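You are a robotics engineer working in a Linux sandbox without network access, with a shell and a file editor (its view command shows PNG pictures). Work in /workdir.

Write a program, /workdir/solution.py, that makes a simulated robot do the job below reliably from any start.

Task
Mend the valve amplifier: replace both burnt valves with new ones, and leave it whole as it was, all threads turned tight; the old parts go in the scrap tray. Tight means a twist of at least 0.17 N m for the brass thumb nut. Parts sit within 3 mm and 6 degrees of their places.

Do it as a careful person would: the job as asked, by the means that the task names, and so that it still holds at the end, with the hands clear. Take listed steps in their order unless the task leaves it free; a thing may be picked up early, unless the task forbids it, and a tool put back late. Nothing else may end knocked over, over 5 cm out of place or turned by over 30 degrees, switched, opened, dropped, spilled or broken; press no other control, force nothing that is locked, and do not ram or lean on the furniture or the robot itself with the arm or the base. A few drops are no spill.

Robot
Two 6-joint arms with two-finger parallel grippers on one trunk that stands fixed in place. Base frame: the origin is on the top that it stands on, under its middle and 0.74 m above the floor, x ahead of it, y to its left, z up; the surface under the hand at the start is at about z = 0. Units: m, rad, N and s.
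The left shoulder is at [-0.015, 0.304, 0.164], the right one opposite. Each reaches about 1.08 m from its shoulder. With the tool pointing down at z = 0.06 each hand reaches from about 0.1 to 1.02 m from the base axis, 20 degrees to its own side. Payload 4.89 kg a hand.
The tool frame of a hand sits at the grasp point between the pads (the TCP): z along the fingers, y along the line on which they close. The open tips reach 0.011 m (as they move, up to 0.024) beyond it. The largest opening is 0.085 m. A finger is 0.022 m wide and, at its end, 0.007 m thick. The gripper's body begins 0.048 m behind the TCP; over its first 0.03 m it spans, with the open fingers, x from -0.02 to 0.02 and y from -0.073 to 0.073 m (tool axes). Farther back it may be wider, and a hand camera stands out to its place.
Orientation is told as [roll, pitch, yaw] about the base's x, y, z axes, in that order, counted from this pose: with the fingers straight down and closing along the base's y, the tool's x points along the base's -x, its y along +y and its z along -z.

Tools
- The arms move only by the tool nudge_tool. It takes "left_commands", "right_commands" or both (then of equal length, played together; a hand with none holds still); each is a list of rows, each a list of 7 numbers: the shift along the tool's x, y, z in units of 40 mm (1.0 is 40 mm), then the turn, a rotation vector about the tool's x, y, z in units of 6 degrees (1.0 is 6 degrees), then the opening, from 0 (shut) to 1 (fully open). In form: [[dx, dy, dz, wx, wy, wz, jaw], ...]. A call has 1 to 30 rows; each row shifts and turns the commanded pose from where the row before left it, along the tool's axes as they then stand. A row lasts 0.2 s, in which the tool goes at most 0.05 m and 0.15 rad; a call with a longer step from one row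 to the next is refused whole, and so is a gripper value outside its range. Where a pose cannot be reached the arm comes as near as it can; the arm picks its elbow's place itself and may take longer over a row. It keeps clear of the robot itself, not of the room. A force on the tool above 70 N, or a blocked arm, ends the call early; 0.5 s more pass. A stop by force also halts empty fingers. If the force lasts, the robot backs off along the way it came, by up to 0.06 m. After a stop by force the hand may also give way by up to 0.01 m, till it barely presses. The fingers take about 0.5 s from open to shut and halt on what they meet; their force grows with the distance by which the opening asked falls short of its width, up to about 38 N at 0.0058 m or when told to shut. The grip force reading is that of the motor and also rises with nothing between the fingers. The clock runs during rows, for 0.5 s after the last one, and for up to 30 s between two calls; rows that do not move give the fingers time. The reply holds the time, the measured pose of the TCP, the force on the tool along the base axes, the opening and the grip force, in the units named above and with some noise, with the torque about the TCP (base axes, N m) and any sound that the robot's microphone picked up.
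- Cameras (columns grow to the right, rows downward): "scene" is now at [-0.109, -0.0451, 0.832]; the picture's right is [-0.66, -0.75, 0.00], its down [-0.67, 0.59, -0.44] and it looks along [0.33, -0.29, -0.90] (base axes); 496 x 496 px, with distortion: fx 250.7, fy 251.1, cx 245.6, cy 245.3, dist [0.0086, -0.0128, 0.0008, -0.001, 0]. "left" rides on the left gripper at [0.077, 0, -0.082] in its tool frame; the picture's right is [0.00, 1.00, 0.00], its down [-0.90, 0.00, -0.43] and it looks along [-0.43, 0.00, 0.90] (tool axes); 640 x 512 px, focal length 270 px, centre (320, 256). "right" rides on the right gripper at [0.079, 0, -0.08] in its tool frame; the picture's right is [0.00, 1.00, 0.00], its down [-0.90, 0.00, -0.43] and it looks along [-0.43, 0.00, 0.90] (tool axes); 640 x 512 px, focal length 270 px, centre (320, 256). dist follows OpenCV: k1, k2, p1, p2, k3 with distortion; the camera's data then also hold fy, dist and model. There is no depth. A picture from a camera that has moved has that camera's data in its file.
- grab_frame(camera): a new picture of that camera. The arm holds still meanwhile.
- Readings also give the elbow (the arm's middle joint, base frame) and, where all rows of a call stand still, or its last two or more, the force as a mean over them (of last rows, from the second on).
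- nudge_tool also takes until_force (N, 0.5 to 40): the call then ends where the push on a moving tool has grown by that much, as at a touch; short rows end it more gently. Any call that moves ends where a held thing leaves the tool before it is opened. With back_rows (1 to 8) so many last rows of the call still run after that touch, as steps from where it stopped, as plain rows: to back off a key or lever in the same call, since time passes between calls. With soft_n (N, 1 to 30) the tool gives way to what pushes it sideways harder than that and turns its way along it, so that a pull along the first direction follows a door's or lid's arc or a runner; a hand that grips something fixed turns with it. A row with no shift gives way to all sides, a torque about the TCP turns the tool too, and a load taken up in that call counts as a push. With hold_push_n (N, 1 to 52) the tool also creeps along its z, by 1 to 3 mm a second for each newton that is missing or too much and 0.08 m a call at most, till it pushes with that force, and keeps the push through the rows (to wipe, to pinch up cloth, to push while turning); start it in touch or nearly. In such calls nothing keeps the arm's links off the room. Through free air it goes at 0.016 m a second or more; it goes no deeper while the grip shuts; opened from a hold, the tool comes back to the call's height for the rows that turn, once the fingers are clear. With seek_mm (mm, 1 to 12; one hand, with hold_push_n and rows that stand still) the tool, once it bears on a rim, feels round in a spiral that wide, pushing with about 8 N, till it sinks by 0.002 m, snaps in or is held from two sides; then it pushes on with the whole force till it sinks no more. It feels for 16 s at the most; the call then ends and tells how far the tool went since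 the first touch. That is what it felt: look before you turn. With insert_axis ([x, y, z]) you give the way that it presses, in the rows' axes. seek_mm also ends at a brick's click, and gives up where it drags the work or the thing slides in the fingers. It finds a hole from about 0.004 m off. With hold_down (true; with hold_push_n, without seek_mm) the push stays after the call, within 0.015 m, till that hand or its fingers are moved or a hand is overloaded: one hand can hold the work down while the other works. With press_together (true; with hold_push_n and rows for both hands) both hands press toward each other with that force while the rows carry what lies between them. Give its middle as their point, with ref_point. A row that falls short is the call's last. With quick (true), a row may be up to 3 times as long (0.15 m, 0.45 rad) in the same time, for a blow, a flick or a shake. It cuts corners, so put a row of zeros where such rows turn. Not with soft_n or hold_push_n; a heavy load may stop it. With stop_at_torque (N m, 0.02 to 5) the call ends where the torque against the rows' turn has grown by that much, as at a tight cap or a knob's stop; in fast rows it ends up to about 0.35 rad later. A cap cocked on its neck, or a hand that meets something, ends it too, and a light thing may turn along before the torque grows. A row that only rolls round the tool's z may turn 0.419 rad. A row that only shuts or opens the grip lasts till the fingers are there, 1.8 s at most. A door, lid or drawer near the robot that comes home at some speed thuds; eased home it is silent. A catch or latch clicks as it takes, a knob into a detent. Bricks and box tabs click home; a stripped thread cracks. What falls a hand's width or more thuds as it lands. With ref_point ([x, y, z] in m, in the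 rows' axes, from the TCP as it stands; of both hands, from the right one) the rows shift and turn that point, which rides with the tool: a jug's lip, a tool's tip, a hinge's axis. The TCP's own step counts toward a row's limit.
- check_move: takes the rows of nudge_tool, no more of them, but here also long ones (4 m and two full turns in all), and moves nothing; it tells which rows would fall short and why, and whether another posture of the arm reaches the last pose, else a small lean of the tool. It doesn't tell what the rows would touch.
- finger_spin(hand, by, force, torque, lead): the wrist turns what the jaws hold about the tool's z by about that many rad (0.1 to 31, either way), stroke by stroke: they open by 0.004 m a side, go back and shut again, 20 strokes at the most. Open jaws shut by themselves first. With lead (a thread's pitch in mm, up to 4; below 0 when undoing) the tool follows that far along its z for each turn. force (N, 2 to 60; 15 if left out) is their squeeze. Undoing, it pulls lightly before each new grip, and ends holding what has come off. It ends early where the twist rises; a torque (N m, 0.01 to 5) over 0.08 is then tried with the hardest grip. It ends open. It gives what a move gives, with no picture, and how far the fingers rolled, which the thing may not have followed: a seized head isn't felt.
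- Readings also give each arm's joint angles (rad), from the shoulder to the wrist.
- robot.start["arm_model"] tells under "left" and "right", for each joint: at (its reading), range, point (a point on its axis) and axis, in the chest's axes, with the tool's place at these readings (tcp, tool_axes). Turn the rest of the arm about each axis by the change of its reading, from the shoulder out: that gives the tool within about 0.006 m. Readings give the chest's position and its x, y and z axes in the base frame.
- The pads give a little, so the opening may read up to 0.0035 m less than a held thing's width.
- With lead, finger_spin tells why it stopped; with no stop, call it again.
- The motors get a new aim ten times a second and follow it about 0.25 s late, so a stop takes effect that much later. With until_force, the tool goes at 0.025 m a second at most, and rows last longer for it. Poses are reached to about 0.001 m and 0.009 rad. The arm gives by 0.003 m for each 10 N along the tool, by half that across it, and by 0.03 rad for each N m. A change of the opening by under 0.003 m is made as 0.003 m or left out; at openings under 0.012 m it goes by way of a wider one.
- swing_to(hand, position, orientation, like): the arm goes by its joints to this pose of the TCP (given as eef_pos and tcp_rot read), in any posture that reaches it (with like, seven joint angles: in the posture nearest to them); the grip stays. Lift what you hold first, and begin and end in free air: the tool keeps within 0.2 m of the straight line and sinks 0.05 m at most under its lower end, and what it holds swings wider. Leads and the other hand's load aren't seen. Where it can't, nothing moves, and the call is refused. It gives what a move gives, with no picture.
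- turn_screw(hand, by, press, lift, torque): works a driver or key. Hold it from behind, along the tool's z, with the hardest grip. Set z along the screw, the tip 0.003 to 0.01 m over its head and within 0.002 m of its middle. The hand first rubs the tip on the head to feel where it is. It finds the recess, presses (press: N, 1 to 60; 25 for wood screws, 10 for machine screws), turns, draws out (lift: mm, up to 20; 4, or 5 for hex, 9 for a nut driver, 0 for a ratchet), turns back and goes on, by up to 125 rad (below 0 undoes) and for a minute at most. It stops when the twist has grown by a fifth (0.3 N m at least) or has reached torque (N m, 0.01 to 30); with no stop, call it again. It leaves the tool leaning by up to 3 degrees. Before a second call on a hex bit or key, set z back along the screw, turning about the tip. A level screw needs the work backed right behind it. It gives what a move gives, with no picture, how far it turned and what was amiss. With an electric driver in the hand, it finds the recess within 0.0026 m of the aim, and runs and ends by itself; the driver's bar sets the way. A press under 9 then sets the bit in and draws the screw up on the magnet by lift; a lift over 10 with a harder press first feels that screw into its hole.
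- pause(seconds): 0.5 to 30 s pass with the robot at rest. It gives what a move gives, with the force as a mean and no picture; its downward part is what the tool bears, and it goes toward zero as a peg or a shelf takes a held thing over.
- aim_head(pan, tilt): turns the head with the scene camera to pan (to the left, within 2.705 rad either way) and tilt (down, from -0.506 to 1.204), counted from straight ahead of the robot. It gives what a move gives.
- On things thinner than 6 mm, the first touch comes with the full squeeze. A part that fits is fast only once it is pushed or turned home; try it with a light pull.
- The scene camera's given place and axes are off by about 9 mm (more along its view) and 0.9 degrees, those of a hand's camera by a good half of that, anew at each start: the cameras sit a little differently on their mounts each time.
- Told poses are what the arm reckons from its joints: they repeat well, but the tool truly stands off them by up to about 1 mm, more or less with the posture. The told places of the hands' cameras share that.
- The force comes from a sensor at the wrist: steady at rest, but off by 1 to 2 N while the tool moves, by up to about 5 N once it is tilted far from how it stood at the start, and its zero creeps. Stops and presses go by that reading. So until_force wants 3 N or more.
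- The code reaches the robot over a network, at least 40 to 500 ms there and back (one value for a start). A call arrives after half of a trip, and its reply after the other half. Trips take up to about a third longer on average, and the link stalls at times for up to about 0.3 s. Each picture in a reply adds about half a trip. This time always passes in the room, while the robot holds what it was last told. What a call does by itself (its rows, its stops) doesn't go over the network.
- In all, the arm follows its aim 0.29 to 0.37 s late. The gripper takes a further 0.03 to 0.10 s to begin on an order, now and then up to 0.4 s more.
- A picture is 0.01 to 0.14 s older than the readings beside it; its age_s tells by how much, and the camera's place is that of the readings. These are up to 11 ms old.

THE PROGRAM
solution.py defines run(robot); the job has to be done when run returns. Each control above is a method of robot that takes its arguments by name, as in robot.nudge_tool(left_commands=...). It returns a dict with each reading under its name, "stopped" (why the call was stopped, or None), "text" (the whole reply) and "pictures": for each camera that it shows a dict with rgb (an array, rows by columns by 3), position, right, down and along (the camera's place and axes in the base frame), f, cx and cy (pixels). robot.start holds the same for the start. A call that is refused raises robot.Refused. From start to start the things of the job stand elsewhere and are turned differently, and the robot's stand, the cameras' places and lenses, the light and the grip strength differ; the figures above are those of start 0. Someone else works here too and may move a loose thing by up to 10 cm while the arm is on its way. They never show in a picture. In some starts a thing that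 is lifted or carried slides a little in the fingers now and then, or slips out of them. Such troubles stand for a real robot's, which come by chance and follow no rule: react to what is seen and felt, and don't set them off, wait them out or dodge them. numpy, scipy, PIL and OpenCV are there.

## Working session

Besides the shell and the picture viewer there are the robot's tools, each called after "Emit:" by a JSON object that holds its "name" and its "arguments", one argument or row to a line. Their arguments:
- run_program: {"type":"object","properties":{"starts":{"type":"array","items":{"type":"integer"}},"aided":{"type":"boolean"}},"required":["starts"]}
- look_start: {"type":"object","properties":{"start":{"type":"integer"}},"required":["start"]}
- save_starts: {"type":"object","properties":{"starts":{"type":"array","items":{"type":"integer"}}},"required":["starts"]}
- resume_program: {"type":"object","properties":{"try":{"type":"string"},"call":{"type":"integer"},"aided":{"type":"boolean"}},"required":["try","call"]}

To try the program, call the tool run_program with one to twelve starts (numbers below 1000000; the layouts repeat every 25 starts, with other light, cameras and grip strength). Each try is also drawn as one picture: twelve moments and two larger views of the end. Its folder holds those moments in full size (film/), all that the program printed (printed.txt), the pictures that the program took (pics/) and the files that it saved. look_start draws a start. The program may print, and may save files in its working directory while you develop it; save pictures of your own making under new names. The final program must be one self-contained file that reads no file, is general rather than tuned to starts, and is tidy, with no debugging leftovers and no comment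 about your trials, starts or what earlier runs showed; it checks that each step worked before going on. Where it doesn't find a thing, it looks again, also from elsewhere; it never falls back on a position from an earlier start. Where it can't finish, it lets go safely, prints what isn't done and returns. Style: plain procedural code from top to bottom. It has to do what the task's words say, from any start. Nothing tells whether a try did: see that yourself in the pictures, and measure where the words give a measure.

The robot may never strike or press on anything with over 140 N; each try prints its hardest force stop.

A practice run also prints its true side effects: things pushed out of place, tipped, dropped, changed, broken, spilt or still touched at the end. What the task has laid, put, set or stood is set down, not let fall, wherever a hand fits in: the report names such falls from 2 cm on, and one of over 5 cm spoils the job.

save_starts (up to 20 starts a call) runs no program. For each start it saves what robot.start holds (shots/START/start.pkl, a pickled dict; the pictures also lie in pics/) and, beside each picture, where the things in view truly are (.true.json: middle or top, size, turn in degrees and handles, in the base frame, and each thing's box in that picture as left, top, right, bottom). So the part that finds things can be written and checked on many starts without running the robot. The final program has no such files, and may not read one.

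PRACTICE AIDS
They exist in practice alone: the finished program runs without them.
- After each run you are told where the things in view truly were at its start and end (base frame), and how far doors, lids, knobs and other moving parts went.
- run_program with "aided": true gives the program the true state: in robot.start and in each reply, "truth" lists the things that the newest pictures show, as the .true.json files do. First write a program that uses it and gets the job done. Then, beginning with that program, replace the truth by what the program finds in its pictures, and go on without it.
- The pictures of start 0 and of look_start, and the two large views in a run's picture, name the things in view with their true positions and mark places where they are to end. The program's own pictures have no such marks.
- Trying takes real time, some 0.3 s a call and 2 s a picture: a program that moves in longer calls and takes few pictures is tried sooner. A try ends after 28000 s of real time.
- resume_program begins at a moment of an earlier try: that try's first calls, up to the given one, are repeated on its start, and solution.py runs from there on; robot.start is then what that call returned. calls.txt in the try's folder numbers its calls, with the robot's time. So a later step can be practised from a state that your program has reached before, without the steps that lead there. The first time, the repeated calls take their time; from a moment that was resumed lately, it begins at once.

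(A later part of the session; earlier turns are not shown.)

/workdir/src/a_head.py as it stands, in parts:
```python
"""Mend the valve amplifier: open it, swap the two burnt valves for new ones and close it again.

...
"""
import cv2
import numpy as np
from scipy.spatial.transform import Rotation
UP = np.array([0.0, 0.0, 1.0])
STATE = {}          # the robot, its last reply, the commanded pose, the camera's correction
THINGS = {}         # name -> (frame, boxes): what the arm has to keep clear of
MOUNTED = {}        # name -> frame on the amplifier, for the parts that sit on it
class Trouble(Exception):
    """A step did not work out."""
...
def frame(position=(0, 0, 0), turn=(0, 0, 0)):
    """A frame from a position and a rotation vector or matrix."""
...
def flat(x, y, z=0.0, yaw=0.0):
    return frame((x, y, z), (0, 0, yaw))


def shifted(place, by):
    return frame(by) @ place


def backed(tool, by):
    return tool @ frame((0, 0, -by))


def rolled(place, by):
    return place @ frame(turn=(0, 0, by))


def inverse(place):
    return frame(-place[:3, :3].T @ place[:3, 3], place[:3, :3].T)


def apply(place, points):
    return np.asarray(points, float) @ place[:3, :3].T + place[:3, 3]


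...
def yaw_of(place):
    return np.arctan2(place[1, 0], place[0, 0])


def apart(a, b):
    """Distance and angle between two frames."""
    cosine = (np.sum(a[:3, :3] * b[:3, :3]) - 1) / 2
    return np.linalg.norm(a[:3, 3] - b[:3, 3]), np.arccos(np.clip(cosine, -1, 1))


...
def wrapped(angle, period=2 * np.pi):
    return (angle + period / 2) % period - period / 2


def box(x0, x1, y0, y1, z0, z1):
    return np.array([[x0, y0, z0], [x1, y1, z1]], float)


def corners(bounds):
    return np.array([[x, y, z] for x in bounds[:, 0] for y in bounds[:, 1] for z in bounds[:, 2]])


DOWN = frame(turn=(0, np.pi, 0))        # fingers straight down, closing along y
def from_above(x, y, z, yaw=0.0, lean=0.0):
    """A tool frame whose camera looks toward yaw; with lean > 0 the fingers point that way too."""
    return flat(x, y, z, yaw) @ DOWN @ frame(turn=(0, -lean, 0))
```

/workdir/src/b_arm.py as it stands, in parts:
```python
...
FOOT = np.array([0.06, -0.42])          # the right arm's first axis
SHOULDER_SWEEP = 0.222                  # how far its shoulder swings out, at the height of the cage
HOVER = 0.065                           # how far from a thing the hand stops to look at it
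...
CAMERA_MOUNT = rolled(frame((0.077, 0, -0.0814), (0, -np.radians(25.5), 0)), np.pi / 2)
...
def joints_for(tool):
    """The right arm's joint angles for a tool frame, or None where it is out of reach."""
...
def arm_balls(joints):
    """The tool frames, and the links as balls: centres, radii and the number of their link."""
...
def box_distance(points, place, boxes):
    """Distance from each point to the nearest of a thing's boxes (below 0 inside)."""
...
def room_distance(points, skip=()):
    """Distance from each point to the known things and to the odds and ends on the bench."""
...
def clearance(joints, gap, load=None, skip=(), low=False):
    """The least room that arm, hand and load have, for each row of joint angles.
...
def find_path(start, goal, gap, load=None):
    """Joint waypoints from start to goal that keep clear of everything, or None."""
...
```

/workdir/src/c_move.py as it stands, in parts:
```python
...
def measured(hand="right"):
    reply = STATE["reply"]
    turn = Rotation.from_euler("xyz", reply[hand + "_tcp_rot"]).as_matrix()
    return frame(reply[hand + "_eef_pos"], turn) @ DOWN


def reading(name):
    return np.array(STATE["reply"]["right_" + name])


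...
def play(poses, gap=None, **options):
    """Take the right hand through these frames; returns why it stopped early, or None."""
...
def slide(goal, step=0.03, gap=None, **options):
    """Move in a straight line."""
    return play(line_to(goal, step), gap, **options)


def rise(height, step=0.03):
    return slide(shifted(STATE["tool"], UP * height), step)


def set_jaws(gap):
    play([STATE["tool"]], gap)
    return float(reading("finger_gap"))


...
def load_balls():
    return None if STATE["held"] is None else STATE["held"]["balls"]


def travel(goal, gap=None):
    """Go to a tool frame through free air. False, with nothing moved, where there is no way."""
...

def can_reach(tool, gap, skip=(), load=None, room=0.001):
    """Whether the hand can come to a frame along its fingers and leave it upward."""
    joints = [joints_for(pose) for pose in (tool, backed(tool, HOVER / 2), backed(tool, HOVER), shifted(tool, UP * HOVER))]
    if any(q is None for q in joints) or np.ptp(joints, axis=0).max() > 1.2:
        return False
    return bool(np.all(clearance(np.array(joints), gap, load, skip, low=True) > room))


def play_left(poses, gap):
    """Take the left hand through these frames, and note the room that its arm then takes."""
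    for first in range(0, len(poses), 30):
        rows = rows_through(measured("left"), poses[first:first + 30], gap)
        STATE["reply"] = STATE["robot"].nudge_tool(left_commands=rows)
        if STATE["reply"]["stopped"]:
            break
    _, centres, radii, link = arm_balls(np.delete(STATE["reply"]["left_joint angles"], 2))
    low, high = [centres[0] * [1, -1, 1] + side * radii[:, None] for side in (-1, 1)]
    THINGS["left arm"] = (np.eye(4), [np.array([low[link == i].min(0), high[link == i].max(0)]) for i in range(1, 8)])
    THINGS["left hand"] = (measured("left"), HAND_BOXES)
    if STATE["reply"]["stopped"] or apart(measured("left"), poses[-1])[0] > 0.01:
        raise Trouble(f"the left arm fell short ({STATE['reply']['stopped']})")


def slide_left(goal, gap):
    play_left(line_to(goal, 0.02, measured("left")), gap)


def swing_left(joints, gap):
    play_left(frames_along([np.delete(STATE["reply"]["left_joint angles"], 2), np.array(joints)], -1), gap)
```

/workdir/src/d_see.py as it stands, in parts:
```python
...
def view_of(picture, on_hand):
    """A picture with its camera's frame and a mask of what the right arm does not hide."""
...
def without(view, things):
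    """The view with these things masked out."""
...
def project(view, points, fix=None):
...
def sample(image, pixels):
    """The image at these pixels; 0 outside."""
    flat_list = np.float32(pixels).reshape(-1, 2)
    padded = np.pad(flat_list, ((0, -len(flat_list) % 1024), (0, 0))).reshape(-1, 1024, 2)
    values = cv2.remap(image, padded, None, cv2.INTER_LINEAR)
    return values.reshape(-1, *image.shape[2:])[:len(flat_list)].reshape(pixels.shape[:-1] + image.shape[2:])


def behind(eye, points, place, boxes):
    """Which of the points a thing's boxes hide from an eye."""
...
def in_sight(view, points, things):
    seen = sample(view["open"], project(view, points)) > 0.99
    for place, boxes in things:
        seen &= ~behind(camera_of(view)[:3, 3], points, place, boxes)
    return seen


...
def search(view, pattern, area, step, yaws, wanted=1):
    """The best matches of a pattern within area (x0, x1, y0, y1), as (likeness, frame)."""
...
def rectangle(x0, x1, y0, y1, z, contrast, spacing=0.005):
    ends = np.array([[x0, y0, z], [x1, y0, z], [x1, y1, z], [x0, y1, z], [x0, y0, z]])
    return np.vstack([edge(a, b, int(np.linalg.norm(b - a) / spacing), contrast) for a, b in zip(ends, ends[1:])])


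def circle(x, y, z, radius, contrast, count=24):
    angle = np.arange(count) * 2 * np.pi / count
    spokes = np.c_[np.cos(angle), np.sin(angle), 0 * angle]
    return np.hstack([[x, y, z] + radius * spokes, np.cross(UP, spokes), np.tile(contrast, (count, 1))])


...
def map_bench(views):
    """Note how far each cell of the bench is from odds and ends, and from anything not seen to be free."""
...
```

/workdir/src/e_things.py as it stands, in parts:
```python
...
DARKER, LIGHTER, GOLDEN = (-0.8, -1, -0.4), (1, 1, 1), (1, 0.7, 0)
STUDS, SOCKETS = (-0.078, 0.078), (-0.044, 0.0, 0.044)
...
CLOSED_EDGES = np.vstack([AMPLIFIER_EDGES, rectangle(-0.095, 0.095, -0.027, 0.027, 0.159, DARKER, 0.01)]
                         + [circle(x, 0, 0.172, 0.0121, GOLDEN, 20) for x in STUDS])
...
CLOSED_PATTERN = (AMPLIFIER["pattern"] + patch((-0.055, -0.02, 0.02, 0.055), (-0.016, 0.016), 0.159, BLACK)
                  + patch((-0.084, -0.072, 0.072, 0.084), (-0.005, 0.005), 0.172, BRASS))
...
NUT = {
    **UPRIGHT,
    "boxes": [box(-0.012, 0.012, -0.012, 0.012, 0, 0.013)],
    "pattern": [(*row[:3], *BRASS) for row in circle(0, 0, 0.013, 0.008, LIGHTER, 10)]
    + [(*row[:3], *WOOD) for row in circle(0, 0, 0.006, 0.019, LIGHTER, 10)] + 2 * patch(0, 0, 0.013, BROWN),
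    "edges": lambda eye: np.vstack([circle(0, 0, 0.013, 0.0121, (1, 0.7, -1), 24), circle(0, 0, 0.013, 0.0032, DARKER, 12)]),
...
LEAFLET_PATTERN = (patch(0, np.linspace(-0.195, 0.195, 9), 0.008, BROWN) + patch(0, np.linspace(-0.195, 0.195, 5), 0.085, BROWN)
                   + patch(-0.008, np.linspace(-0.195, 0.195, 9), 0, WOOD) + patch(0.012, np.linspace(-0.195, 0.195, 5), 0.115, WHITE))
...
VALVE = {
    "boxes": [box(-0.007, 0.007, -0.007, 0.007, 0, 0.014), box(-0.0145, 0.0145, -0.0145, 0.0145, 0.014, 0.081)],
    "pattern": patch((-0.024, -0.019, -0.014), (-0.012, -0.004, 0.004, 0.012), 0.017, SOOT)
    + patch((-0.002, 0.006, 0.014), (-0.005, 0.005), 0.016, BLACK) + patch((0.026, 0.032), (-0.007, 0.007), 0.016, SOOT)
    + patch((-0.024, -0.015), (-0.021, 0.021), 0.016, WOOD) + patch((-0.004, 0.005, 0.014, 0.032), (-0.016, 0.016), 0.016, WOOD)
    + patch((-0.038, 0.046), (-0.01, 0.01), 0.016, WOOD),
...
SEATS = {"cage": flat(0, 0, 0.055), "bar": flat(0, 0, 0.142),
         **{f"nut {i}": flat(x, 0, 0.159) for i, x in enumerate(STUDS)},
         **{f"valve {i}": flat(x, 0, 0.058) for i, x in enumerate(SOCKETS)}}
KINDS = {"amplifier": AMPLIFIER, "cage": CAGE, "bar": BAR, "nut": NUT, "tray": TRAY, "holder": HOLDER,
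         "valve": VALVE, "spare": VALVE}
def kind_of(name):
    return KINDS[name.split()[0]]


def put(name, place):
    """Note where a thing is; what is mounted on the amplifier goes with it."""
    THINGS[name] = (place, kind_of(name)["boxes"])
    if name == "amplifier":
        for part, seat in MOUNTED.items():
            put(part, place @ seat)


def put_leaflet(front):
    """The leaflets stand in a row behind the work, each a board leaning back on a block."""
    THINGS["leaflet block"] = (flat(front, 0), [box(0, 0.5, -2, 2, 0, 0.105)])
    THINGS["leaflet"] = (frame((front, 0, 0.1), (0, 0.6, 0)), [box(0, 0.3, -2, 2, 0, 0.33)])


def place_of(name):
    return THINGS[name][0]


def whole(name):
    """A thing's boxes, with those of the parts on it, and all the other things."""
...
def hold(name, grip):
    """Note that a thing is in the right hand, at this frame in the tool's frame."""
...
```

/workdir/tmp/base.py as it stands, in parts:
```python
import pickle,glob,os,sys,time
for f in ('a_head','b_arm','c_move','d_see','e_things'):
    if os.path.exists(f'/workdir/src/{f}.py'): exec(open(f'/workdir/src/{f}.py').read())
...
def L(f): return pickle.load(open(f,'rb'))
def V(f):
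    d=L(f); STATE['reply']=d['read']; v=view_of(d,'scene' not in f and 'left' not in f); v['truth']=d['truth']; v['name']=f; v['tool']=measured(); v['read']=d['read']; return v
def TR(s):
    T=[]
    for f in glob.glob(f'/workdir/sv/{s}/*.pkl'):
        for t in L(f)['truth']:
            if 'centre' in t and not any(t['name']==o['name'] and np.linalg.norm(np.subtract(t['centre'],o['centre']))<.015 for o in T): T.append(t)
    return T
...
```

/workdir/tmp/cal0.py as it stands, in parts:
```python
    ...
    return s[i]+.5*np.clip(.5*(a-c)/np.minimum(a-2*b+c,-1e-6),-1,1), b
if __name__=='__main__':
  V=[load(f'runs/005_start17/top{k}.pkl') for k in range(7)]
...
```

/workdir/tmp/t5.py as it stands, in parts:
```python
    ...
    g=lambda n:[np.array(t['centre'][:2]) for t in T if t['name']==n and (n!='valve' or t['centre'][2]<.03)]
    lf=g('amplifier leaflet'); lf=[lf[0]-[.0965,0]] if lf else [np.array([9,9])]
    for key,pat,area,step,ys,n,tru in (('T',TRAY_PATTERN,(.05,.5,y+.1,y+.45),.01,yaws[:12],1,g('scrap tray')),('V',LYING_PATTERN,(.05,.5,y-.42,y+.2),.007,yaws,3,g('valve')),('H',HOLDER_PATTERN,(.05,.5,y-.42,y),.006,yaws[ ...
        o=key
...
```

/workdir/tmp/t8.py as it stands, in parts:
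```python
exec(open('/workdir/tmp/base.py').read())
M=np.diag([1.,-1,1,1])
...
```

```bash
cd /workdir; python3 - <<'E'
p='src/c_move.py'; s=open(p).read()
a=s.index('def can_reach'); b=s.index('def play_left')
s=s[:a]+'''def room_at(tool, gap, skip=(), load=None):
    """The least room that the hand has in coming to a frame along its fingers and leaving it upward."""
    joints = [joints_for(pose) for pose in (tool, backed(tool, HOVER / 2), backed(tool, HOVER), shifted(tool, UP * HOVER))]
    if any(q is None for q in joints) or np.ptp(joints, axis=0).max() > 1.2:
        return -1.0
    return clearance(np.array(joints), gap, load, skip, low=True).min()


'''+s[b:]
open(p,'w').write(s)
E
cat > src/f_find.py <<'E'
# ---------------------------------------------------------------- finding the things

def look():
    play([STATE["tool"]] * 2)
    return view_of(STATE["robot"].grab_frame(camera="right")["pictures"]["right"], True)


def shows(tool, point, others):
    """Whether the camera would see a point from this tool frame."""
    joints, camera = joints_for(tool), tool @ CAMERA_MOUNT
    x, y, depth = apply(inverse(camera), point)
    if joints is None or abs(x) > 0.8 * depth or not -0.7 * depth < y < 0.15 * depth:
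        return False
    _, centres, radii, link = arm_balls(joints)
    sight = np.linspace(camera[:3, 3], point, 20)
    blocked = np.linalg.norm(sight[:, None] - centres[0, link < 5], axis=2) < radii[link < 5] + 0.01
    return not blocked.any() and not any(behind(sight[0], sight[-1:], *thing)[0] for thing in others)


def views_of(point, height, others=()):
    """Look at a point from one side after another, from about this height above it."""
    bearing = np.arctan2(*(point[:2] - FOOT)[::-1])
    for yaw in bearing + np.array([0, -1.4, 1.4, -2.6, 2.6]):
        for out, up, lean in ((0, 0, 0), (0.06, 0, 0), (0, 0.06, 0), (0.11, 0.06, 0), (-0.06, 0.06, 0), (0, 0, -0.4), (0, 0, 0.4)):
            x, y, z = point + [out * np.cos(bearing), out * np.sin(bearing), 0]
            tool = backed(from_above(x, y, z, yaw, lean), height + up) @ frame((-0.02, 0, 0))
            if shows(tool, point, others) and travel(tool):
                yield look()
                break


def matches(name, view, around, spread, wanted=3):
    """Where a picture shows something like this thing near a frame, as (likeness, frame)."""
    kind = kind_of(name)
    ground = around @ inverse(kind["rest"])
    x, y = ground[:2, 3]
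    yaws = yaw_of(ground) + np.arange(-kind["period"] / 2, kind["period"] / 2 + 1e-3, 0.17)
    found = search(without(view, whole(name)[1]), kind["pattern"], (x - spread, x + spread, y - spread, y + spread),
                   kind["step"], yaws, wanted)
    return [(score, place @ kind["rest"]) for score, place in found if score > kind["least"]]


def measure(name, view, place):
    """Fit a thing's edges from this frame on. Where they are found, its place is noted."""
    kind = kind_of(name)
    if kind["edges"]:
        boxes, others = whole(name)
        place, share = fit([view], kind["edges"], boxes, place, kind["freedom"], others=others)
        if share < kind["share"]:
            return False
    put(name, place)
    return True


def locate(name, view, spread=0.02):
    """Find a thing in a picture, near its last place."""
    if name == "amplifier" and measure(name, view, place_of(name)):
        return True
    return any(measure(name, view, place) for _, place in matches(name, view, place_of(name), spread))


def find(name):
    """Look for a thing that is not where it was, farther and farther around."""
    point = apply(place_of(name), np.mean(kind_of(name)["boxes"][0], axis=0))
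    for height, spread in ((0.2, 0.13), (0.3, 0.16), (0.4, 0.3)):
        for view in views_of(point, height):
            if locate(name, view, spread):
                return
    raise Trouble(f"the {name} is not to be found")


def measure_held(view):
    """See how the thing in the hand really sits."""
    name, grip = STATE["held"]["name"], STATE["held"]["grip"]
    kind, tool = kind_of(name), measured()
    place, share = fit([view], kind["edges"], kind["boxes"], tool @ grip, (0.004, 0.0005, 0.004, 0.002, 0.05, 0.002),
                       (14, 10, 8, 6, 4, 3, 2, 2))
    if share > 0.4:
        hold(name, inverse(tool) @ place)


def views_around():
    """Pictures from the start, then from higher up and from the head, without swinging the shoulder."""
    robot = STATE["robot"]
    yield STATE["first view"]
    heading = reading("joint angles")[0]
    for out, yaw in ((0.3, 0), (0.3, -1.3), (0.3, 1.3), (0.42, 0), (0.2, 0)):
        x, y, _ = apply(flat(*FOOT, 0, heading), (out, 0.134, 0))
        if travel(from_above(x, y, 0.46, yaw)):
            yield look()
    for pan in (-0.4, -1.0):
        STATE["reply"] = robot.aim_head(pan=pan, tilt=1.05)
        yield view_of(robot.grab_frame(camera="scene")["pictures"]["scene"], False)


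def calibrate(place):
    """Measure the closed amplifier from all sides, and with it how the camera sits on the hand."""
    MOUNTED.update(SEATS)
    put("amplifier", place)
    boxes = whole("amplifier")[0]
    facing = yaw_of(place) + np.pi / 2
    high = [(0.05, 0.44, yaw, 0) for yaw in (0, 1.4, -1.4)]
    low = [(0.025, z, facing + turn, ahead) for turn, z, ahead in
           ((0, 0.25, 0.05), (1.57, 0.28, 0.05), (-1.57, 0.28, 0.05), (2.6, 0.25, 0), (-2.6, 0.25, 0))]
    views, STATE["fix"] = [], np.eye(4)
    for stations, least in ((high, 0.45), (low, 0.65)):
        for back, z, yaw, ahead in stations:
            x, y, _ = apply(place, (0, back, 0))
            if travel(from_above(x + ahead * np.cos(yaw), y + ahead * np.sin(yaw), z, yaw)):
                views.append(look())
        place, share = fit(views, lambda eye: CLOSED_EDGES, boxes, place, (0.02, 0.02, 0, 0, 0, 0.1),
                           (14, 12, 10, 8, 6, 4, 3, 2, 2), calibrate=True)
        put("amplifier", place)
        if share < least:
            return False
    STATE["bench views"] = views[:3]
    return True


def find_amplifier():
    for _ in range(3):
        best = (0, None)
        for view in views_around():
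            found = search(view, CLOSED_PATTERN, (0.1, 0.44, -0.9, 0.1), 0.012, np.radians(np.arange(-180, 180, 10)))
            best = max([best, *found], key=lambda match: match[0])
            if best[0] > 0.72:
                break
        if best[1] is not None and calibrate(best[1]):
            return
        STATE["first view"] = look()
    raise Trouble("the amplifier is not to be found")


def survey(side):
    """Look over the bench beside the amplifier (left 1, right -1), and note what lies and stands there."""
    y = place_of("amplifier")[1, 3]
    views = list(islice(views_of(np.array([0.28, y + side * 0.24, 0]), 0.42), 2))
    STATE["bench views"] += views
    views = STATE["bench views"][:3] + views
    fronts = [match for view in views for match in search(view, LEAFLET_PATTERN, (0.4, 0.6, y - 0.2, y + 0.2), 0.006, [0.0])]
    score, front = max(fronts, key=lambda match: match[0], default=(0, None))
    if score > 0.7:
        put_leaflet(front[0, 3] - 0.002)
    for name in {"tray", "holder"} - set(THINGS):
        found = [match for view in views for match in matches(name, view, flat(0.28, y + side * 0.24), 0.22, 1)]
        if found:
            put(name, max(found, key=lambda match: match[0])[1])
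    map_bench(STATE["bench views"])
    return views


def find_spares(views):
    """Look closely at whatever may be a new valve in these pictures, till both are known."""
    around = flat(0.28, place_of("amplifier")[1, 3] - 0.17) @ VALVE["rest"]
    found = [match for view in views for match in matches("spare", view, around, 0.24, 4)]
    tried = [place_of(name) for name in SPARES if name in THINGS]
    for _, place in sorted(found, key=lambda match: -match[0]):
        missing = [name for name in SPARES if name not in THINGS]
        middle = apply(place, (0, 0, 0.045))
        if not missing or any(np.linalg.norm(apply(other, (0, 0, 0.045)) - middle) < 0.025 for other in tried):
            continue
        tried.append(place)
        put(missing[0], place)
        if not any(locate(missing[0], view, 0.03) for view in islice(views_of(middle, 0.13, whole(missing[0])[1]), 2)):
            del THINGS[missing[0]]
    map_bench(STATE["bench views"])


E
cat > src/g_hand.py <<'E'
# ---------------------------------------------------------------- handling

def holding():
    """The name of what the right hand holds, or None."""
    return STATE["held"] and STATE["held"]["name"]


def check_hold():
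    if reading("finger_gap") < kind_of(holding())["width"] - 0.006:
        raise Trouble(f"the {holding()} has slipped out of the fingers")


def opening_for(name):
    return kind_of(name)["width"] + (0.011 if is_lying(name) else 0.016)


def is_lying(name):
    return name in THINGS and abs(place_of(name)[2, 2]) < 0.5


def grips_for(name):
    """The ways to take a thing, as tool frames in the thing's own frame, in the order of liking."""
    kind = kind_of(name)
    if not is_lying(name):
        turns = np.arange(12) * np.pi / 6 if kind is NUT else (0, np.pi)
        grips = [from_above(0, 0, kind["grip"], turn) for turn in turns]
        return sorted(grips, key=lambda grip: wrist_turn(place_of(name) @ grip))
    grips = []
    for side, along, lean, turn in product((0, 0.22, -0.22), (0.058, 0.052, 0.063), (0.15, 0, 0.35, 0.55, 0.75, -0.2), (0, np.pi)):
        depth = (0.0123 - 0.011 * abs(np.sin(lean)) - 0.027 * abs(side)) / np.cos(lean)
        upright = frame((along - 0.041, 0, 0.0148), (side, 0, 0)) @ frame(turn=(0, lean, 0)) @ from_above(0, 0, 0, turn)
        grips.append(inverse(kind["rest"]) @ backed(upright, 0.0236 - depth))
    return grips


def wrist_turn(tool):
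    joints = joints_for(tool)
    return np.pi if joints is None else abs(joints[5])


def usable_grips(name, suits=lambda grip: True):
    """The grips that leave the hand room, then those that are tight."""
    tight = []
    for grip in filter(suits, grips_for(name)):
        room = room_at(place_of(name) @ grip, opening_for(name), (name,))
        if room > (0.004 if is_lying(name) else 0.001):
            yield grip
        elif room > -0.002:
            tight.append((room, grip))
    yield from (grip for _, grip in sorted(tight, key=lambda item: -item[0]))


def close_in(name, suits=lambda grip: True):
    """Put the open fingers round a thing, after a last look at where it is now. Returns the grip."""
    target = "amplifier" if name in MOUNTED else name
    for _ in range(5):
        before, gap = place_of(name), opening_for(name)
        grips = islice(usable_grips(name, suits), 4)
        grip = next((grip for grip in grips if travel(backed(before @ grip, HOVER), gap)), None)
        if grip is None:
            raise Trouble(f"the hand cannot get at the {name}")
        if not locate(target, look()):
            find(target)
        elif apart(before, place_of(name))[0] < 0.006 and apart(before @ grip, place_of(name) @ grip)[1] < 0.1:
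            goal = place_of(name) @ grip
            slide(backed(goal, HOVER - 0.005))
            if not slide(goal, 0.005, until_force=6):
                return grip
            slide(backed(goal, HOVER))
    raise Trouble(f"the fingers did not get round the {name}")


def take(name, height, suits=lambda grip: True):
    """Grip a thing and lift it by this height, unless the hand has it already."""
    if holding() == name:
        return
    grip = close_in(name, suits)
    if abs(set_jaws(0) - kind_of(name)["width"]) > 0.0045:
        set_jaws(opening_for(name))
        slide(backed(STATE["tool"], HOVER))
        raise Trouble(f"the jaws did not close on the {name}")
    hold(name, inverse(grip))
    rise(0.02, 0.003)
    check_hold()
    rise(height - 0.02, 0.012)
    check_hold()


def tool_for(place):
    """The tool frame that brings the held thing to this frame."""
    return place @ inverse(STATE["held"]["grip"])


def carry(place):
    """Take the held thing to a frame through free air; False where there is no way."""
    done = travel(tool_for(place))
    check_hold()
    return done


def lower(place, first=0.0):
    """Bring the held thing down on a frame, slowly from the height of its first touch on.

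    Returns how far above that frame it has come to rest.
    """
    goal = tool_for(place)
    if not slide(shifted(goal, UP * (first + 0.004)), 0.005, until_force=6):
        slide(shifted(goal, UP * -0.004), 0.001, until_force=4)
    check_hold()
    return measured()[2, 3] - goal[2, 3]


def release(place):
    """Let go of the held thing, which stays at this frame, and draw the hand back."""
    name, STATE["held"] = holding(), None
    put(name, place)
    set_jaws(opening_for(name))
    slide(backed(STATE["tool"], HOVER), 0.012)


def free_spots(name):
    """Frames on the bare bench where a part is out of the way of the work, best first."""
    low, high = kind_of(name)["boxes"][0]
    tall = high[2] > 0.05
    room, slack = STATE["unsure"].copy(), np.full(GRID.shape[:2], 0.1)
    for other, (place, boxes) in THINGS.items():
        away = box_distance(GRID + 0.01 * UP, place, boxes)
        room = np.minimum(room, away)
        if other in SPARES or other == "tray" and tall:
            slack = np.minimum(slack, away)
    if tall:
        room = np.minimum(room, np.linalg.norm(GRID[..., :2] - FOOT, axis=2) - SHOULDER_SWEEP + 0.01)
    x, y = place_of("amplifier")[:2, 3]
    spots = np.array(list(product(np.arange(0.06, 0.46, 0.01), y + np.arange(-0.4, 0.4, 0.01), np.arange(24) * np.pi / 12)))
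    outline = np.array([a + 1j * b for a in np.linspace(low[0], high[0], 9) for b in (low[1], high[1])] + [0.02j, -0.02j])
    points = spots[:, :1] + 1j * spots[:, 1:2] + np.exp(1j * spots[:, 2:]) * outline
    cells = (np.dstack([points.real, points.imag]) - GRID[0, 0, :2]) / 0.004
    room, slack = [sample(np.float32(field), cells).min(1) for field in (room, slack)]
    worth = 2 * np.minimum(room, 0.03) + slack - 0.08 * np.hypot(spots[:, 0] - x, spots[:, 1] - y)
    return [flat(*spots[i, :2], 0, spots[i, 2]) for i in np.argsort(-worth)[:4000:3] if room[i] > 0.006]


def set_aside(name, height):
    """Take a part off the amplifier and set it down on the bench."""
    take(name, height)
    THINGS.pop("room for the " + name, None)
    spots = (spot for spot in free_spots(name) if room_at(tool_for(spot), 0.045, load=load_balls()) > 0.005)
    spot = next((spot for spot in islice(spots, 8) if carry(shifted(spot, 0.04 * UP))), None)
    if spot is None:
        raise Trouble(f"there is no room to set the {name} down")
    measure_held(look())
    if lower(spot) > 0.005:
        THINGS[f"something {len(THINGS)}"] = (spot, kind_of(name)["boxes"])
        rise(HOVER)
        raise Trouble(f"something lies where the {name} was to go")
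    release(spot)


def line_up(seat, heights):
    """Bring the held thing over its seat on the amplifier, looking at both from each height."""
    for _ in range(4):
        before = place_of("amplifier")
        if not carry(shifted(before @ seat, UP * heights[0])):
            raise Trouble(f"the {holding()} cannot be brought to the amplifier")
        view = look()
        if not locate("amplifier", view):
            find("amplifier")
        elif apart(before, place_of("amplifier"))[0] < 0.006:
            break
    else:
        raise Trouble("the amplifier does not stay in sight")
    for height in heights:
        measure_held(view)
        slide(tool_for(shifted(place_of("amplifier") @ seat, UP * (height + 0.002))), 0.005, until_force=6)
        check_hold()
        if height != heights[0]:
            view = look()
            measure("amplifier", view, place_of("amplifier"))
    measure_held(view)


def seat_on(seat, first, deep):
    """Lower the held thing on its seat, trying around it, till it is less than deep above it."""
    for x, y in ((0, 0), (0, 0), (0, 1), (0, -1), (1, 0), (-1, 0), (1, 1), (-1, -1), (1, -1), (-1, 1), (0, 2), (0, -2)):
        place = place_of("amplifier") @ seat @ flat(0.0012 * x, 0.0012 * y)
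        slide(tool_for(shifted(place, UP * (first + 0.005))), 0.004)
        if lower(place, first) < deep:
            return
        slide(tool_for(shifted(place, UP * (first + 0.006))), 0.004)
        view = look()
        measure("amplifier", view, place_of("amplifier"))
        measure_held(view)
    raise Trouble(f"the {holding()} does not go into its place")


def fits_at(seat):
    """A test for grips: does the hand have room at this seat with the grip?"""
    return lambda grip: room_at(place_of("amplifier") @ seat @ grip, 0.045, list(MOUNTED)) > -0.001


def mount(name, seat):
    release(place_of("amplifier") @ seat)
    MOUNTED[name] = seat


E
cat > src/h_job.py <<'E'
# ---------------------------------------------------------------- the steps of the job

def drag_amplifier(goal):
    """Take the amplifier by a transformer and slide it over the bench to this frame."""
    parts = ("amplifier", *MOUNTED)
    for _ in range(4):
        before = place_of("amplifier")
        way = apply(inverse(before), goal[:3, 3])
        if np.linalg.norm(way) < 0.008:
            return
        grips = [from_above(x, 0.089, 0.098, turn, lean) for x in np.array([0.065, -0.065]) * (1 if way[0] > 0 else -1)
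                 for lean in (0, 0.2, -0.2, 0.4, -0.4, -0.6) for turn in (-np.pi / 2, np.pi / 2)]
        grips = (grip for grip in grips if room_at(before @ grip, 0.08, ("amplifier",)) > 0.002
                 and room_at(goal @ grip, 0.08, parts) > 0.002)
        grip = next((grip for grip in grips if travel(backed(before @ grip, HOVER), 0.08)), None)
        if grip is None:
            raise Trouble("the hand cannot get at the amplifier to move it")
        if not locate("amplifier", look()):
            find("amplifier")
        elif apart(before, place_of("amplifier"))[0] < 0.006:
            slide(backed(place_of("amplifier") @ grip, HOVER - 0.005))
            if not slide(place_of("amplifier") @ grip, 0.005, until_force=6) and set_jaws(0) > 0.06:
                slide(goal @ grip, 0.004)
                put("amplifier", measured() @ inverse(grip))
            set_jaws(0.085)
            slide(backed(STATE["tool"], HOVER), 0.012)
            if not locate("amplifier", look()):
                find("amplifier")
            if apart(goal, place_of("amplifier"))[0] < 0.012:
                return
    raise Trouble("the amplifier did not slide to where it should")


def make_room():
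    """Slide the amplifier just out of the circle in which the arm's shoulder swings."""
    place = place_of("amplifier")
    tall = [bounds for bounds in whole("amplifier")[0] if bounds[1, 2] > 0.09]
    rim = apply(place, rectangle(-0.12, 0.12, -0.055, 0.12, 0.02, LIGHTER, 0.012)[:, :3])
    shifts = np.array(list(product(np.arange(-0.04, 0.1, 0.005), np.arange(-0.12, 0.12, 0.005), [0])))
    room = np.min([room_distance(rim + share * shifts[:, None], ("amplifier", *MOUNTED)) for share in (0.5, 1)], axis=0)
    wanted = np.minimum(room_distance(rim, ("amplifier", *MOUNTED)), 0.012)
    reach = np.minimum(box_distance([*FOOT, 0.1] - shifts, place, tall), SHOULDER_SWEEP + 0.008)
    worth = np.where(np.all(room >= wanted - 0.001, axis=1), reach - 0.1 * np.linalg.norm(shifts, axis=1), -1)
    drag_amplifier(shifted(place, shifts[worth.argmax()]))


def can_take(name):
    start = joints_for(STATE["tool"])
    return name in THINGS and any(find_path(start, joints_for(backed(place_of(name) @ grip, HOVER)), 0.04)
                                  for grip in islice(usable_grips(name), 2))


def get_ready():
    """Find everything that the job needs, make room for the arm and keep places free for the big parts."""
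    find_amplifier()
    STATE["home"] = place_of("amplifier")
    survey(1)
    find_spares(survey(-1))
    if not all(map(can_take, SPARES)):
        make_room()
        find_spares(survey(-1))
    for side in (1, -1):
        if not {"tray", *SPARES} <= set(THINGS):
            find_spares(survey(side))
    if not {"tray", *SPARES} <= set(THINGS):
        raise Trouble("the scrap tray or a new valve is not to be found")
    for name in ("cage", "bar"):
        for spot in free_spots(name)[:1]:
            THINGS["room for the " + name] = (spot, [kind_of(name)["boxes"][0] * [1, 1, 0] + [[0, 0, 0], [0, 0, 0.012]]])


def spin(**how):
    STATE["reply"] = STATE["robot"].finger_spin(hand="right", **how)
    STATE["tool"] = measured()
    return STATE["reply"]["stopped"] or ""


def undo_nut(name):
    if name in MOUNTED:
        grip = close_in(name)
        if not any("come off" in spin(by=-31.0, lead=-1.0) for _ in range(4)):
            rise(HOVER)
            raise Trouble(f"the {name} does not come off")
        STATE["gap"] = 0
        hold(name, inverse(from_above(0, 0, NUT["grip"])))
        rise(0.03, 0.006)
        check_hold()
    set_aside(name, 0.04)


def tighten_nut(name):
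    seat = SEATS[name]
    if name not in MOUNTED:
        take(name, 0.05)
        turns = [rolled(seat, turn) for turn in np.arange(12) * np.pi / 6]
        seat = min(turns, key=lambda seat: wrist_turn(tool_for(place_of("amplifier") @ seat)))
        line_up(seat, (0.04, 0.018))
        seat_on(seat, 0.012, 0.0135)
        STATE["held"], STATE["gap"] = None, opening_for(name)
        MOUNTED[name] = SEATS[name]
        put(name, place_of("amplifier") @ SEATS[name])
    else:
        close_in(name)
    for _ in range(4):
        stopped = spin(by=31.0, lead=1.0, torque=0.25)
        if stopped:
            break
    rise(HOVER, 0.012)


def refit(name, clear, first):
    """Put the bar or the cage back over the studs."""
    take(name, 0.05, fits_at(SEATS[name]))
    line_up(SEATS[name], (clear, first + 0.006))
    seat_on(SEATS[name], first, 0.002)
    mount(name, SEATS[name])


def burnt_valves():
    """The two valves in the amplifier that have white tops."""
    names = [f"valve {i}" for i in range(len(SOCKETS))]
    for view in views_of(apply(place_of("amplifier"), (0, 0, 0.14)), 0.12):
        tops = [apply(place_of(name), circle(0, 0, 0.079, 0.006, LIGHTER, 16)[:, :3]) for name in names]
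        if locate("amplifier", view) and in_sight(view, np.array(tops), []).all():
            light = [np.percentile(sample(view["rgb"], project(view, top))[:, 2], 25) for top in tops]
            order = np.argsort(light)
            if light[order[1]] > 1.6 * light[order[0]]:
                return [names[i] for i in sorted(order[1:])]
    raise Trouble("the burnt valves cannot be told from the good one")


def scrap_places():
    """Frames in the tray for a valve, lying or nearly so, best first."""
    tray = place_of("tray")
    lying = abs(STATE["held"]["grip"][2, 2]) < 0.8
    places = []
    for x, y, yaw in product(np.linspace(-0.024, 0.024, 5), np.linspace(-0.04, 0.04, 5), np.arange(24) * np.pi / 12):
        spot = flat(x, y, 0.004, yaw)
        spare = np.min([0.051, 0.071] - np.abs(apply(spot, corners(box(-0.041, 0.041, -0.012, 0.012, 0, 0)))[:, :2]))
        axis = apply(spot, np.linspace((-0.03, 0, 0), (0.03, 0, 0), 5))
        away = min([np.linalg.norm(axis[:, None] - other, axis=2).min() for other in STATE["scrap"]], default=0.018 + abs(axis).mean(0).max())
        for tilt in (0,) if lying else (0.35, 0.5, 0.62, 0.75):
            if spare > 0.002 and (away > 0.033 or not STATE["scrap"]):
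                pose = tray @ spot @ frame((-0.027, 0, 0), (0, -tilt, 0)) @ frame((0.027, 0, 0)) @ VALVE["rest"]
                places.append((min(spare, 0.008) + 0.3 * min(away, 0.05) - 0.02 * tilt, pose, axis))
    return [item[1:] for item in sorted(places, key=lambda item: -item[0])]


def scrap(name):
    """Pull a burnt valve and lay it in the tray."""
    take(name, 0.125)
    if STATE["held"]["grip"][0, 0] > 0 and abs(STATE["held"]["grip"][2, 2]) > 0.8:
        hold(name, rolled(STATE["held"]["grip"], np.pi))
    find("tray")
    places = ((pose, axis) for pose, axis in scrap_places() if room_at(tool_for(pose), 0.045) > 0.003)
    pose, axis = next(((pose, axis) for pose, axis in islice(places, 12) if carry(shifted(pose, 0.05 * UP))), (None, None))
    if pose is None:
        raise Trouble("the hand cannot get at the tray")
    lower(pose, 0.004)
    release(pose)
    del THINGS[name]
    STATE["scrap"].append(axis)


def pin_roll(view, place):
    """How far a valve's square of pins is turned about its axis."""
    return 0.0


def hand_over(name):
    """Give the valve, held crosswise, to the left hand, which takes it by its base."""
    across = rolled(MEETING, np.pi / 2)
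    slide_left(backed(across, 0.08), 0.05)
    places = [rolled(across @ IN_LEFT_HAND, turn) for turn in (-2.2, -2.5, -1.9)]
    place = next(filter(carry, places), None)
    if place is None:
        raise Trouble("the hands cannot meet")
    measure_held(look())
    slide(tool_for(place))
    check_hold()
    slide_left(across, 0.05)
    play_left([across] * 2, 0)
    if abs(STATE["reply"]["left_finger_gap"] - 0.031) > 0.004:
        slide_left(backed(across, 0.08), 0.05)
        raise Trouble("the left hand did not close on the valve")
    release(measured("left") @ IN_LEFT_HAND)
    STATE["left holds"] = name


def take_back(name):
    """Have the left hand show the valve's pins and turn it upright, and take it by its top."""
    if not travel(from_above(*MEETING[:3, 3] + 0.13 * MEETING[:3, 2] + 0.1 * UP, yaw_of(MEETING @ DOWN))):
        raise Trouble("the hands cannot part")
    slide_left(rolled(MEETING, 2.9), 0)
    put(name, measured("left") @ IN_LEFT_HAND)
    if not travel(rolled(place_of(name), np.pi) @ frame((-0.077, 0, -0.018))):
        raise Trouble("the pins cannot be looked at")
    roll = pin_roll(look(), place_of(name))
    slide(shifted(STATE["tool"], 0.04 * MEETING[:3, 2] + 0.05 * UP))
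    slide_left(MEETING, 0)
    put(name, rolled(measured("left") @ IN_LEFT_HAND, roll + np.pi))
    grip = from_above(0, 0, VALVE["grip"])
    if not travel(backed(place_of(name) @ grip, 0.045), 0.045):
        raise Trouble("the hands cannot meet")
    measure(name, look(), place_of(name))
    slide(backed(place_of(name) @ grip, 0.04))
    if slide(place_of(name) @ grip, 0.005, until_force=6) or abs(set_jaws(0) - VALVE["width"]) > 0.004:
        set_jaws(0.045)
        rise(HOVER)
        raise Trouble("the jaws did not close on the valve's top")
    hold(name, inverse(measured()) @ place_of(name))
    STATE["left holds"] = None
    play_left([MEETING] * 2, 0.05)
    slide_left(backed(MEETING, 0.08), 0.05)
    check_hold()


E
python3 - <<'E'
p='/workdir/src/a_head.py'; s=open(p).read()
s=s.replace('import cv2\n','from itertools import islice, product\n\nimport cv2\n')
open(p,'w').write(s)
p='/workdir/src/e_things.py'; s=open(p).read()
s=s.replace('''KINDS = {''','''SPARES = ("spare 0", "spare 1")
MEETING = flat(0.33, -0.03, 0.36, -1.0) @ frame(turn=(0, np.pi / 2, 0))     # the left hand, holding a valve upright
IN_LEFT_HAND = frame((0.019, 0, 0.011), (0, -np.pi / 2, 0))
KINDS = {''')
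open(p,'w').write(s)
E
```

```text
(no output)
```

```bash
cd /workdir; python3 - <<'E'
p='src/h_job.py'; s=open(p).read()
s=s.replace('''    if not travel(from_above(*MEETING[:3, 3] + 0.13 * MEETING[:3, 2] + 0.1 * UP, yaw_of(MEETING @ DOWN))):
        raise Trouble("the hands cannot part")
''','')
s=s.replace('''    slide(shifted(STATE["tool"], 0.04 * MEETING[:3, 2] + 0.05 * UP))
''','')
s=s.replace('''    release(measured("left") @ IN_LEFT_HAND)
''','''    release(measured("left") @ IN_LEFT_HAND)
    slide(backed(STATE["tool"], 0.05))
''')
s+='''def plug_in(name, socket):
    """Put a new valve into an empty socket and push it home."""
    if STATE["left holds"] is None and (holding() is None or abs(STATE["held"]["grip"][2, 2]) < 0.95):
        take(name, 0.06)
        hand_over(name)
    if STATE["left holds"]:
        take_back(name)
    seat = min((rolled(SEATS[socket], turn) for turn in (0, np.pi)),
               key=lambda seat: wrist_turn(tool_for(place_of("amplifier") @ seat)))
    line_up(seat, (0.09, 0.02))
    seat_on(seat, 0.014, 0.012)
    slide(tool_for(shifted(place_of("amplifier") @ seat, -0.008 * UP)), 0.001)
    slide(shifted(measured(), 0.0005 * UP))
    mount(name, SEATS[socket])


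def fold_left_arm():
    """Stand the left arm upright over its own foot, where it is out of the way."""
    joints = STATE["reply"]["left_joint angles"]
    swing_left([0.6, 0.0, 0.45, 0.45, np.pi / 2, joints[6]], 0.085)


def bring_left_arm():
    mirror = np.diag([1, -1, 1, 1])
    swing_left(joints_for(mirror @ backed(rolled(MEETING, np.pi / 2), 0.08) @ mirror), 0.05)


def recover():
    """After a mishap: note a lost thing as lying under the hand, and get the hand into free air."""
    name = holding()
    if name and reading("finger_gap") < kind_of(name)["width"] - 0.006:
        STATE["held"] = None
        x, y, _ = measured()[:3, 3]
        put(name, flat(x, y) @ kind_of(name)["rest"])
        set_jaws(0.04)
    STATE["tool"] = measured()
    if STATE["tool"][2, 3] < 0.25:
        rise(0.05, 0.012)


def attempt(step, *what):
    for left in (2, 1, 0):
        try:
            return step(*what)
        except (Trouble, STATE["robot"].Refused) as trouble:
            print(f"{step.__name__}: {trouble}")
            if not left:
                raise Trouble(trouble)
            recover()


def begin(robot):
    STATE.update({"robot": robot, "reply": robot.start, "gap": 0.085, "held": None, "left holds": None, "fix": np.eye(4),
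                  "clutter": np.ones(GRID.shape[:2], np.float32), "scrap": []})
    STATE.update({"tool": measured(), "first view": view_of(robot.start["pictures"]["right"], True)})
    THINGS["trunk"] = (np.eye(4), [box(-0.2, 0.045, -0.05, 0.05, 0, 1.0), box(-0.02, 0.14, 0.34, 0.5, 0, 0.24)])
    put_leaflet(0.435)
    fold_left_arm()


def mend():
    attempt(get_ready)
    for nut in ("nut 0", "nut 1"):
        attempt(undo_nut, nut)
    attempt(set_aside, "cage", 0.13)
    attempt(set_aside, "bar", 0.05)
    burnt = attempt(burnt_valves)
    for valve in burnt:
        attempt(scrap, valve)
    bring_left_arm()
    for spare, socket in zip(SPARES, burnt):
        attempt(plug_in, spare, socket)
    fold_left_arm()
    attempt(refit, "bar", 0.06, 0.029)
    attempt(refit, "cage", 0.13, 0.012)
    for nut in ("nut 0", "nut 1"):
        attempt(tighten_nut, nut)
    if apart(STATE["home"], place_of("amplifier"))[0] > 0.025:
        attempt(drag_amplifier, STATE["home"])
    rise(0.05)


def run(robot):
    begin(robot)
    mend()
'''
open(p,'w').write(s)
p='tmp/base.py'; s=open(p).read()
s=s.replace("'e_things'):","'e_things','f_find','g_hand','h_job'):")
open(p,'w').write(s)
E
cat > tmp/mock.py <<'E'
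# kinematic dry run with true places, to check the planning alone
exec(open('/workdir/tmp/base.py').read())
M=np.diag([1.,-1,1,1])
class Bot:
    class Refused(Exception): pass
    def __init__(s,st):
        s.start=st; s.r=dict(st); STATE['reply']=st; s.T={h:measured(h) for h in('left','right')}; s.t=0; s.worst=(9,'')
    def nudge_tool(s,right_commands=None,left_commands=None,**o):
        h='right' if right_commands else 'left'; rows=right_commands or left_commands
        for r in rows:
            assert np.linalg.norm(r[:3])*.04<.0501 and np.linalg.norm(r[3:6])*np.radians(6)<.1501,r
            s.T[h]=s.T[h]@frame(np.array(r[:3])*.04,np.array(r[3:6])*np.radians(6))
        T=s.T[h]; q=joints_for(T if h=='right' else M@T@M); s.t+=.2*len(rows)+.7
        s.r=dict(s.r); s.r[h+'_eef_pos']=T[:3,3].copy(); s.r[h+'_tcp_rot']=Rotation.from_matrix((T@inverse(DOWN))[:3,:3]).as_euler('xyz')
        if q is None: print('   unreachable',h,T[:3,3])
        else: s.r[h+'_joint angles']=np.insert(q,2,0)
        g=rows[-1][6]*.085
        if g==0:
            if h=='left': g=.031
            elif holding(): g=kind_of(holding())['width']
            else:
                n=min((n for n in THINGS if n.split()[0] in KINDS and 'width' in kind_of(n)),key=lambda n:box_distance(apply(T,(0,0,.018)),*THINGS[n]) if n!='amplifier' else box_distance(apply(T,(0,0,.012)),*THINGS[n])+.003); g=kind_of(n)['width']
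        s.r[h+'_finger_gap']=g; s.r['stopped']=None; return s.r
    def finger_spin(s,by,**o):
        s.r=dict(s.r); s.r['stopped']='come off'; s.r['right_finger_gap']=.025 if by<0 else .04; return s.r
def look(): STATE['looks']+=1
def locate(*a): return True
def measure(*a): return True
def measure_held(*a): pass
def find(n): pass
def burnt_valves(): return ['valve 0','valve 2']
def get_ready():
    s=STATE['s']; T=TR(s); amp,STATE['fix']=L(f'/workdir/tmp/cal_{s}.pkl'); MOUNTED.update(SEATS); put('amplifier',amp); STATE['home']=amp
    k=0
    for t in T:
        p=flat(*t['centre'][:2],0,np.radians(t['yaw']))
        if t['name']=='scrap tray': put('tray',p)
        if t['name']=='valve holder': put('holder',p)
        if t['name']=='amplifier leaflet': put_leaflet(0.4365 if t['centre'][0]<.56 else .4865)
        if t['name']=='valve' and t['centre'][2]<.03: put(SPARES[k],p@flat(0,0,0,-np.pi/2)@VALVE['rest']); k+=1
    r=STATE['reply']; vs=[V(f) for f in sorted(glob.glob(f'/workdir/sv/{s}/high*.pkl')+glob.glob(f'/workdir/sv/{s}/sur*.pkl'))]; STATE['reply']=r
    map_bench(vs)
    travel(from_above(amp[0,3]+.05,amp[1,3],.44,0))
    ok=[can_take(n) for n in SPARES]; print('  can take',ok)
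    if not all(ok):
        make_room(); print('  dragged',place_of('amplifier')[:2,3]-amp[:2,3],[can_take(n) for n in SPARES])
    for name in ("cage", "bar"):
        for spot in free_spots(name)[:1]:
            THINGS["room for the " + name] = (spot, [kind_of(name)["boxes"][0] * [1, 1, 0] + [[0, 0, 0], [0, 0, 0.012]]])
def attempt(step,*w):
    t=time.time(); r=step(*w)
    if time.time()-t>6: print('  slow',step.__name__,w,round(time.time()-t))
    if step is burnt_valves: STATE['shot']=plan()
    return r
def plan():
    im=np.dstack([np.uint8(np.where(STATE['clutter']<=0,90,np.where(STATE['unsure']<=0,190,255)))]*3)
    for n,(p,b) in THINGS.items():
        d=np.minimum(box_distance(GRID+.01*UP,p,b),box_distance(GRID+.002*UP,p,b))<=0.001
        im[d]={'amplifier':(60,60,160),'tray':(0,180,0),'cage':(0,0,0),'bar':(0,120,255),'nut':(0,220,220),'spare':(255,0,0),'holder':(100,170,220)}.get(n.split()[0],(160,120,160))
    im[np.linalg.norm(GRID[...,:2]-FOOT,axis=2)<.07]=(200,160,90)
    y=int((STATE['home'][1,3]+1.2)/.004); im=im[max(y-110,0):y+110,20:160]
    im=cv2.resize(np.ascontiguousarray(im.transpose(1,0,2)[::-1,::-1]),None,fx=1.7,fy=1.7,interpolation=0); cv2.putText(im,str(STATE['s']),(5,20),0,.7,(0,0,255),2); return im
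if __name__=='__main__':
  for s in map(int,sys.argv[1:]):
    STATE.clear(); THINGS.clear(); MOUNTED.clear(); STATE.update(s=s,looks=0); t=time.time()
    b=Bot(L(f'/workdir/shots/{s}/start.pkl')); print(s)
    try: run(b); print('  ok',round(b.t),'sim s',STATE['looks'],'looks',round(time.time()-t),'cpu')
    except Trouble as e: print('  FAIL',e)
    cv2.imwrite(f'/workdir/tmp/plan_{s}.png',STATE.get('shot',plan()))
E
python3 - <<'E'
exec(open('/workdir/tmp/base.py').read())
# which way does a lying valve point, relative to the true yaw?
for s in (0,17,2,5):
    amp,STATE['fix']=L(f'/workdir/tmp/cal_{s}.pkl')
    for f in ('sur1',):
        v=V(f'/workdir/sv/{s}/{f}.pkl')
        for t in TR(s):
            if t['name']=='valve' and t['centre'][2]<.03:
                x,y=t['centre'][:2]; m=search(v,VALVE['pattern'],(x-.01,x+.01,y-.01,y+.01),.005,np.radians(np.arange(-180,180,10)))
                if m: print(s,round(m[0][0],2),t['yaw'],t['tilt'],round(np.degrees(yaw_of(m[0][1]))),round(np.degrees(wrapped(yaw_of(m[0][1])-np.radians(t['yaw'])))))
E
```

```text
0 0.58 -108.0 93 -167 -59
0 0.77 41.0 92 -33 -74
17 0.78 165.0 93 91 -74
17 0.73 -93.0 93 -177 -84
2 0.9 159.0 93 78 -81
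2 0.95 90.0 93 174 84
5 0.91 169.0 93 85 -84
5 0.91 -116.0 93 156 -88
```

```bash
cd /workdir; cat > tmp/t9.py <<'E'
exec(open('/workdir/tmp/base.py').read())
out={}
for s in range(25):
    amp,STATE['fix']=L(f'/workdir/tmp/cal_{s}.pkl'); vs=[V(f) for f in glob.glob(f'sv/{s}/sur1.pkl')+glob.glob(f'sv/{s}/high*.pkl')+glob.glob(f'sv/{s}/cal*.pkl')]; out[s]=[]
    for t in TR(s):
        if t['name']=='valve' and t['centre'][2]<.03:
            x,y=t['centre'][:2]; m=[m for v in vs for m in search(v,VALVE['pattern'],(x-.002,x+.003,y-.002,y+.003),.002,np.radians(np.arange(-180,180,10)))]
            sc,p=max(m,key=lambda a:a[0]); out[s].append(flat(x,y,0,yaw_of(p))); print(s,round(sc,2),round(np.degrees(yaw_of(p))),end=' | ')
pickle.dump(out,open('tmp/lying.pkl','wb'))
E
python3 tmp/t9.py; sed -i "s/put(SPARES\[k\],p@flat(0,0,0,-np.pi\/2)@VALVE\['rest'\])/put(SPARES[k],L('\/workdir\/tmp\/lying.pkl')[s][k]@VALVE['rest'])/" tmp/mock.py; export OMP_NUM_THREADS=1 OPENBLAS_NUM_THREADS=1; timeout 500 python3 tmp/mock.py 17 0
```

```text
0 0.56 106 | 0 0.79 -34 | 1 0.81 4 | 1 0.87 -135 | 2 0.95 77 | 2 0.95 175 | 3 0.94 -21 | 3 0.92 134 | 4 0.89 169 | 4 0.91 149 | 5 0.91 85 | 5 0.91 156 | 6 0.94 104 | 6 0.94 -28 | 7 0.95 -3 | 7 0.9 -82 | 8 0.85 0 | 8 0.96 -3 | 9 0.92 -3 | 9 0.96 -28 | 10 0.91 94 | 10 0.95 -58 | 11 0.95 7 | 11 0.68 70 | 12 0.93 -7 | 12 0.97 -123 | 13 0.8 26 | 13 0.74 124 | 14 0.96 -161 | 14 0.9 -154 | 15 0.69 168 | 15 0.87 72 | 16 0.93 -179 | 16 0.8 154 | 17 0.78 87 | 17 0.93 -177 | 18 0.84 30 | 18 0.73 -13 | 19 0.71 -177 | 19 0.79 151 | 20 0.72 172 | 20 0.85 165 | 21 0.92 66 | 21 0.75 -155 | 22 0.88 -136 | 22 0.98 -66 | 23 0.97 -72 | 23 0.97 -48 | 24 0.94 -21 | 24 0.91 71 | 17
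  can take [True, False]
  dragged [0. 0.] [True, False]
  FAIL the hand cannot get at the spare 1
0
  can take [False, False]
  dragged [0.04 0.07] [True, False]
  FAIL there is no room to set the cage down<string>:116: UserWarning: Gimbal lock detected. Setting third angle to zero since it is not possible to uniquely determine all angles.
<string>:211: UserWarning: Gimbal lock detected. Setting third angle to zero since it is not possible to uniquely determine all angles.
```

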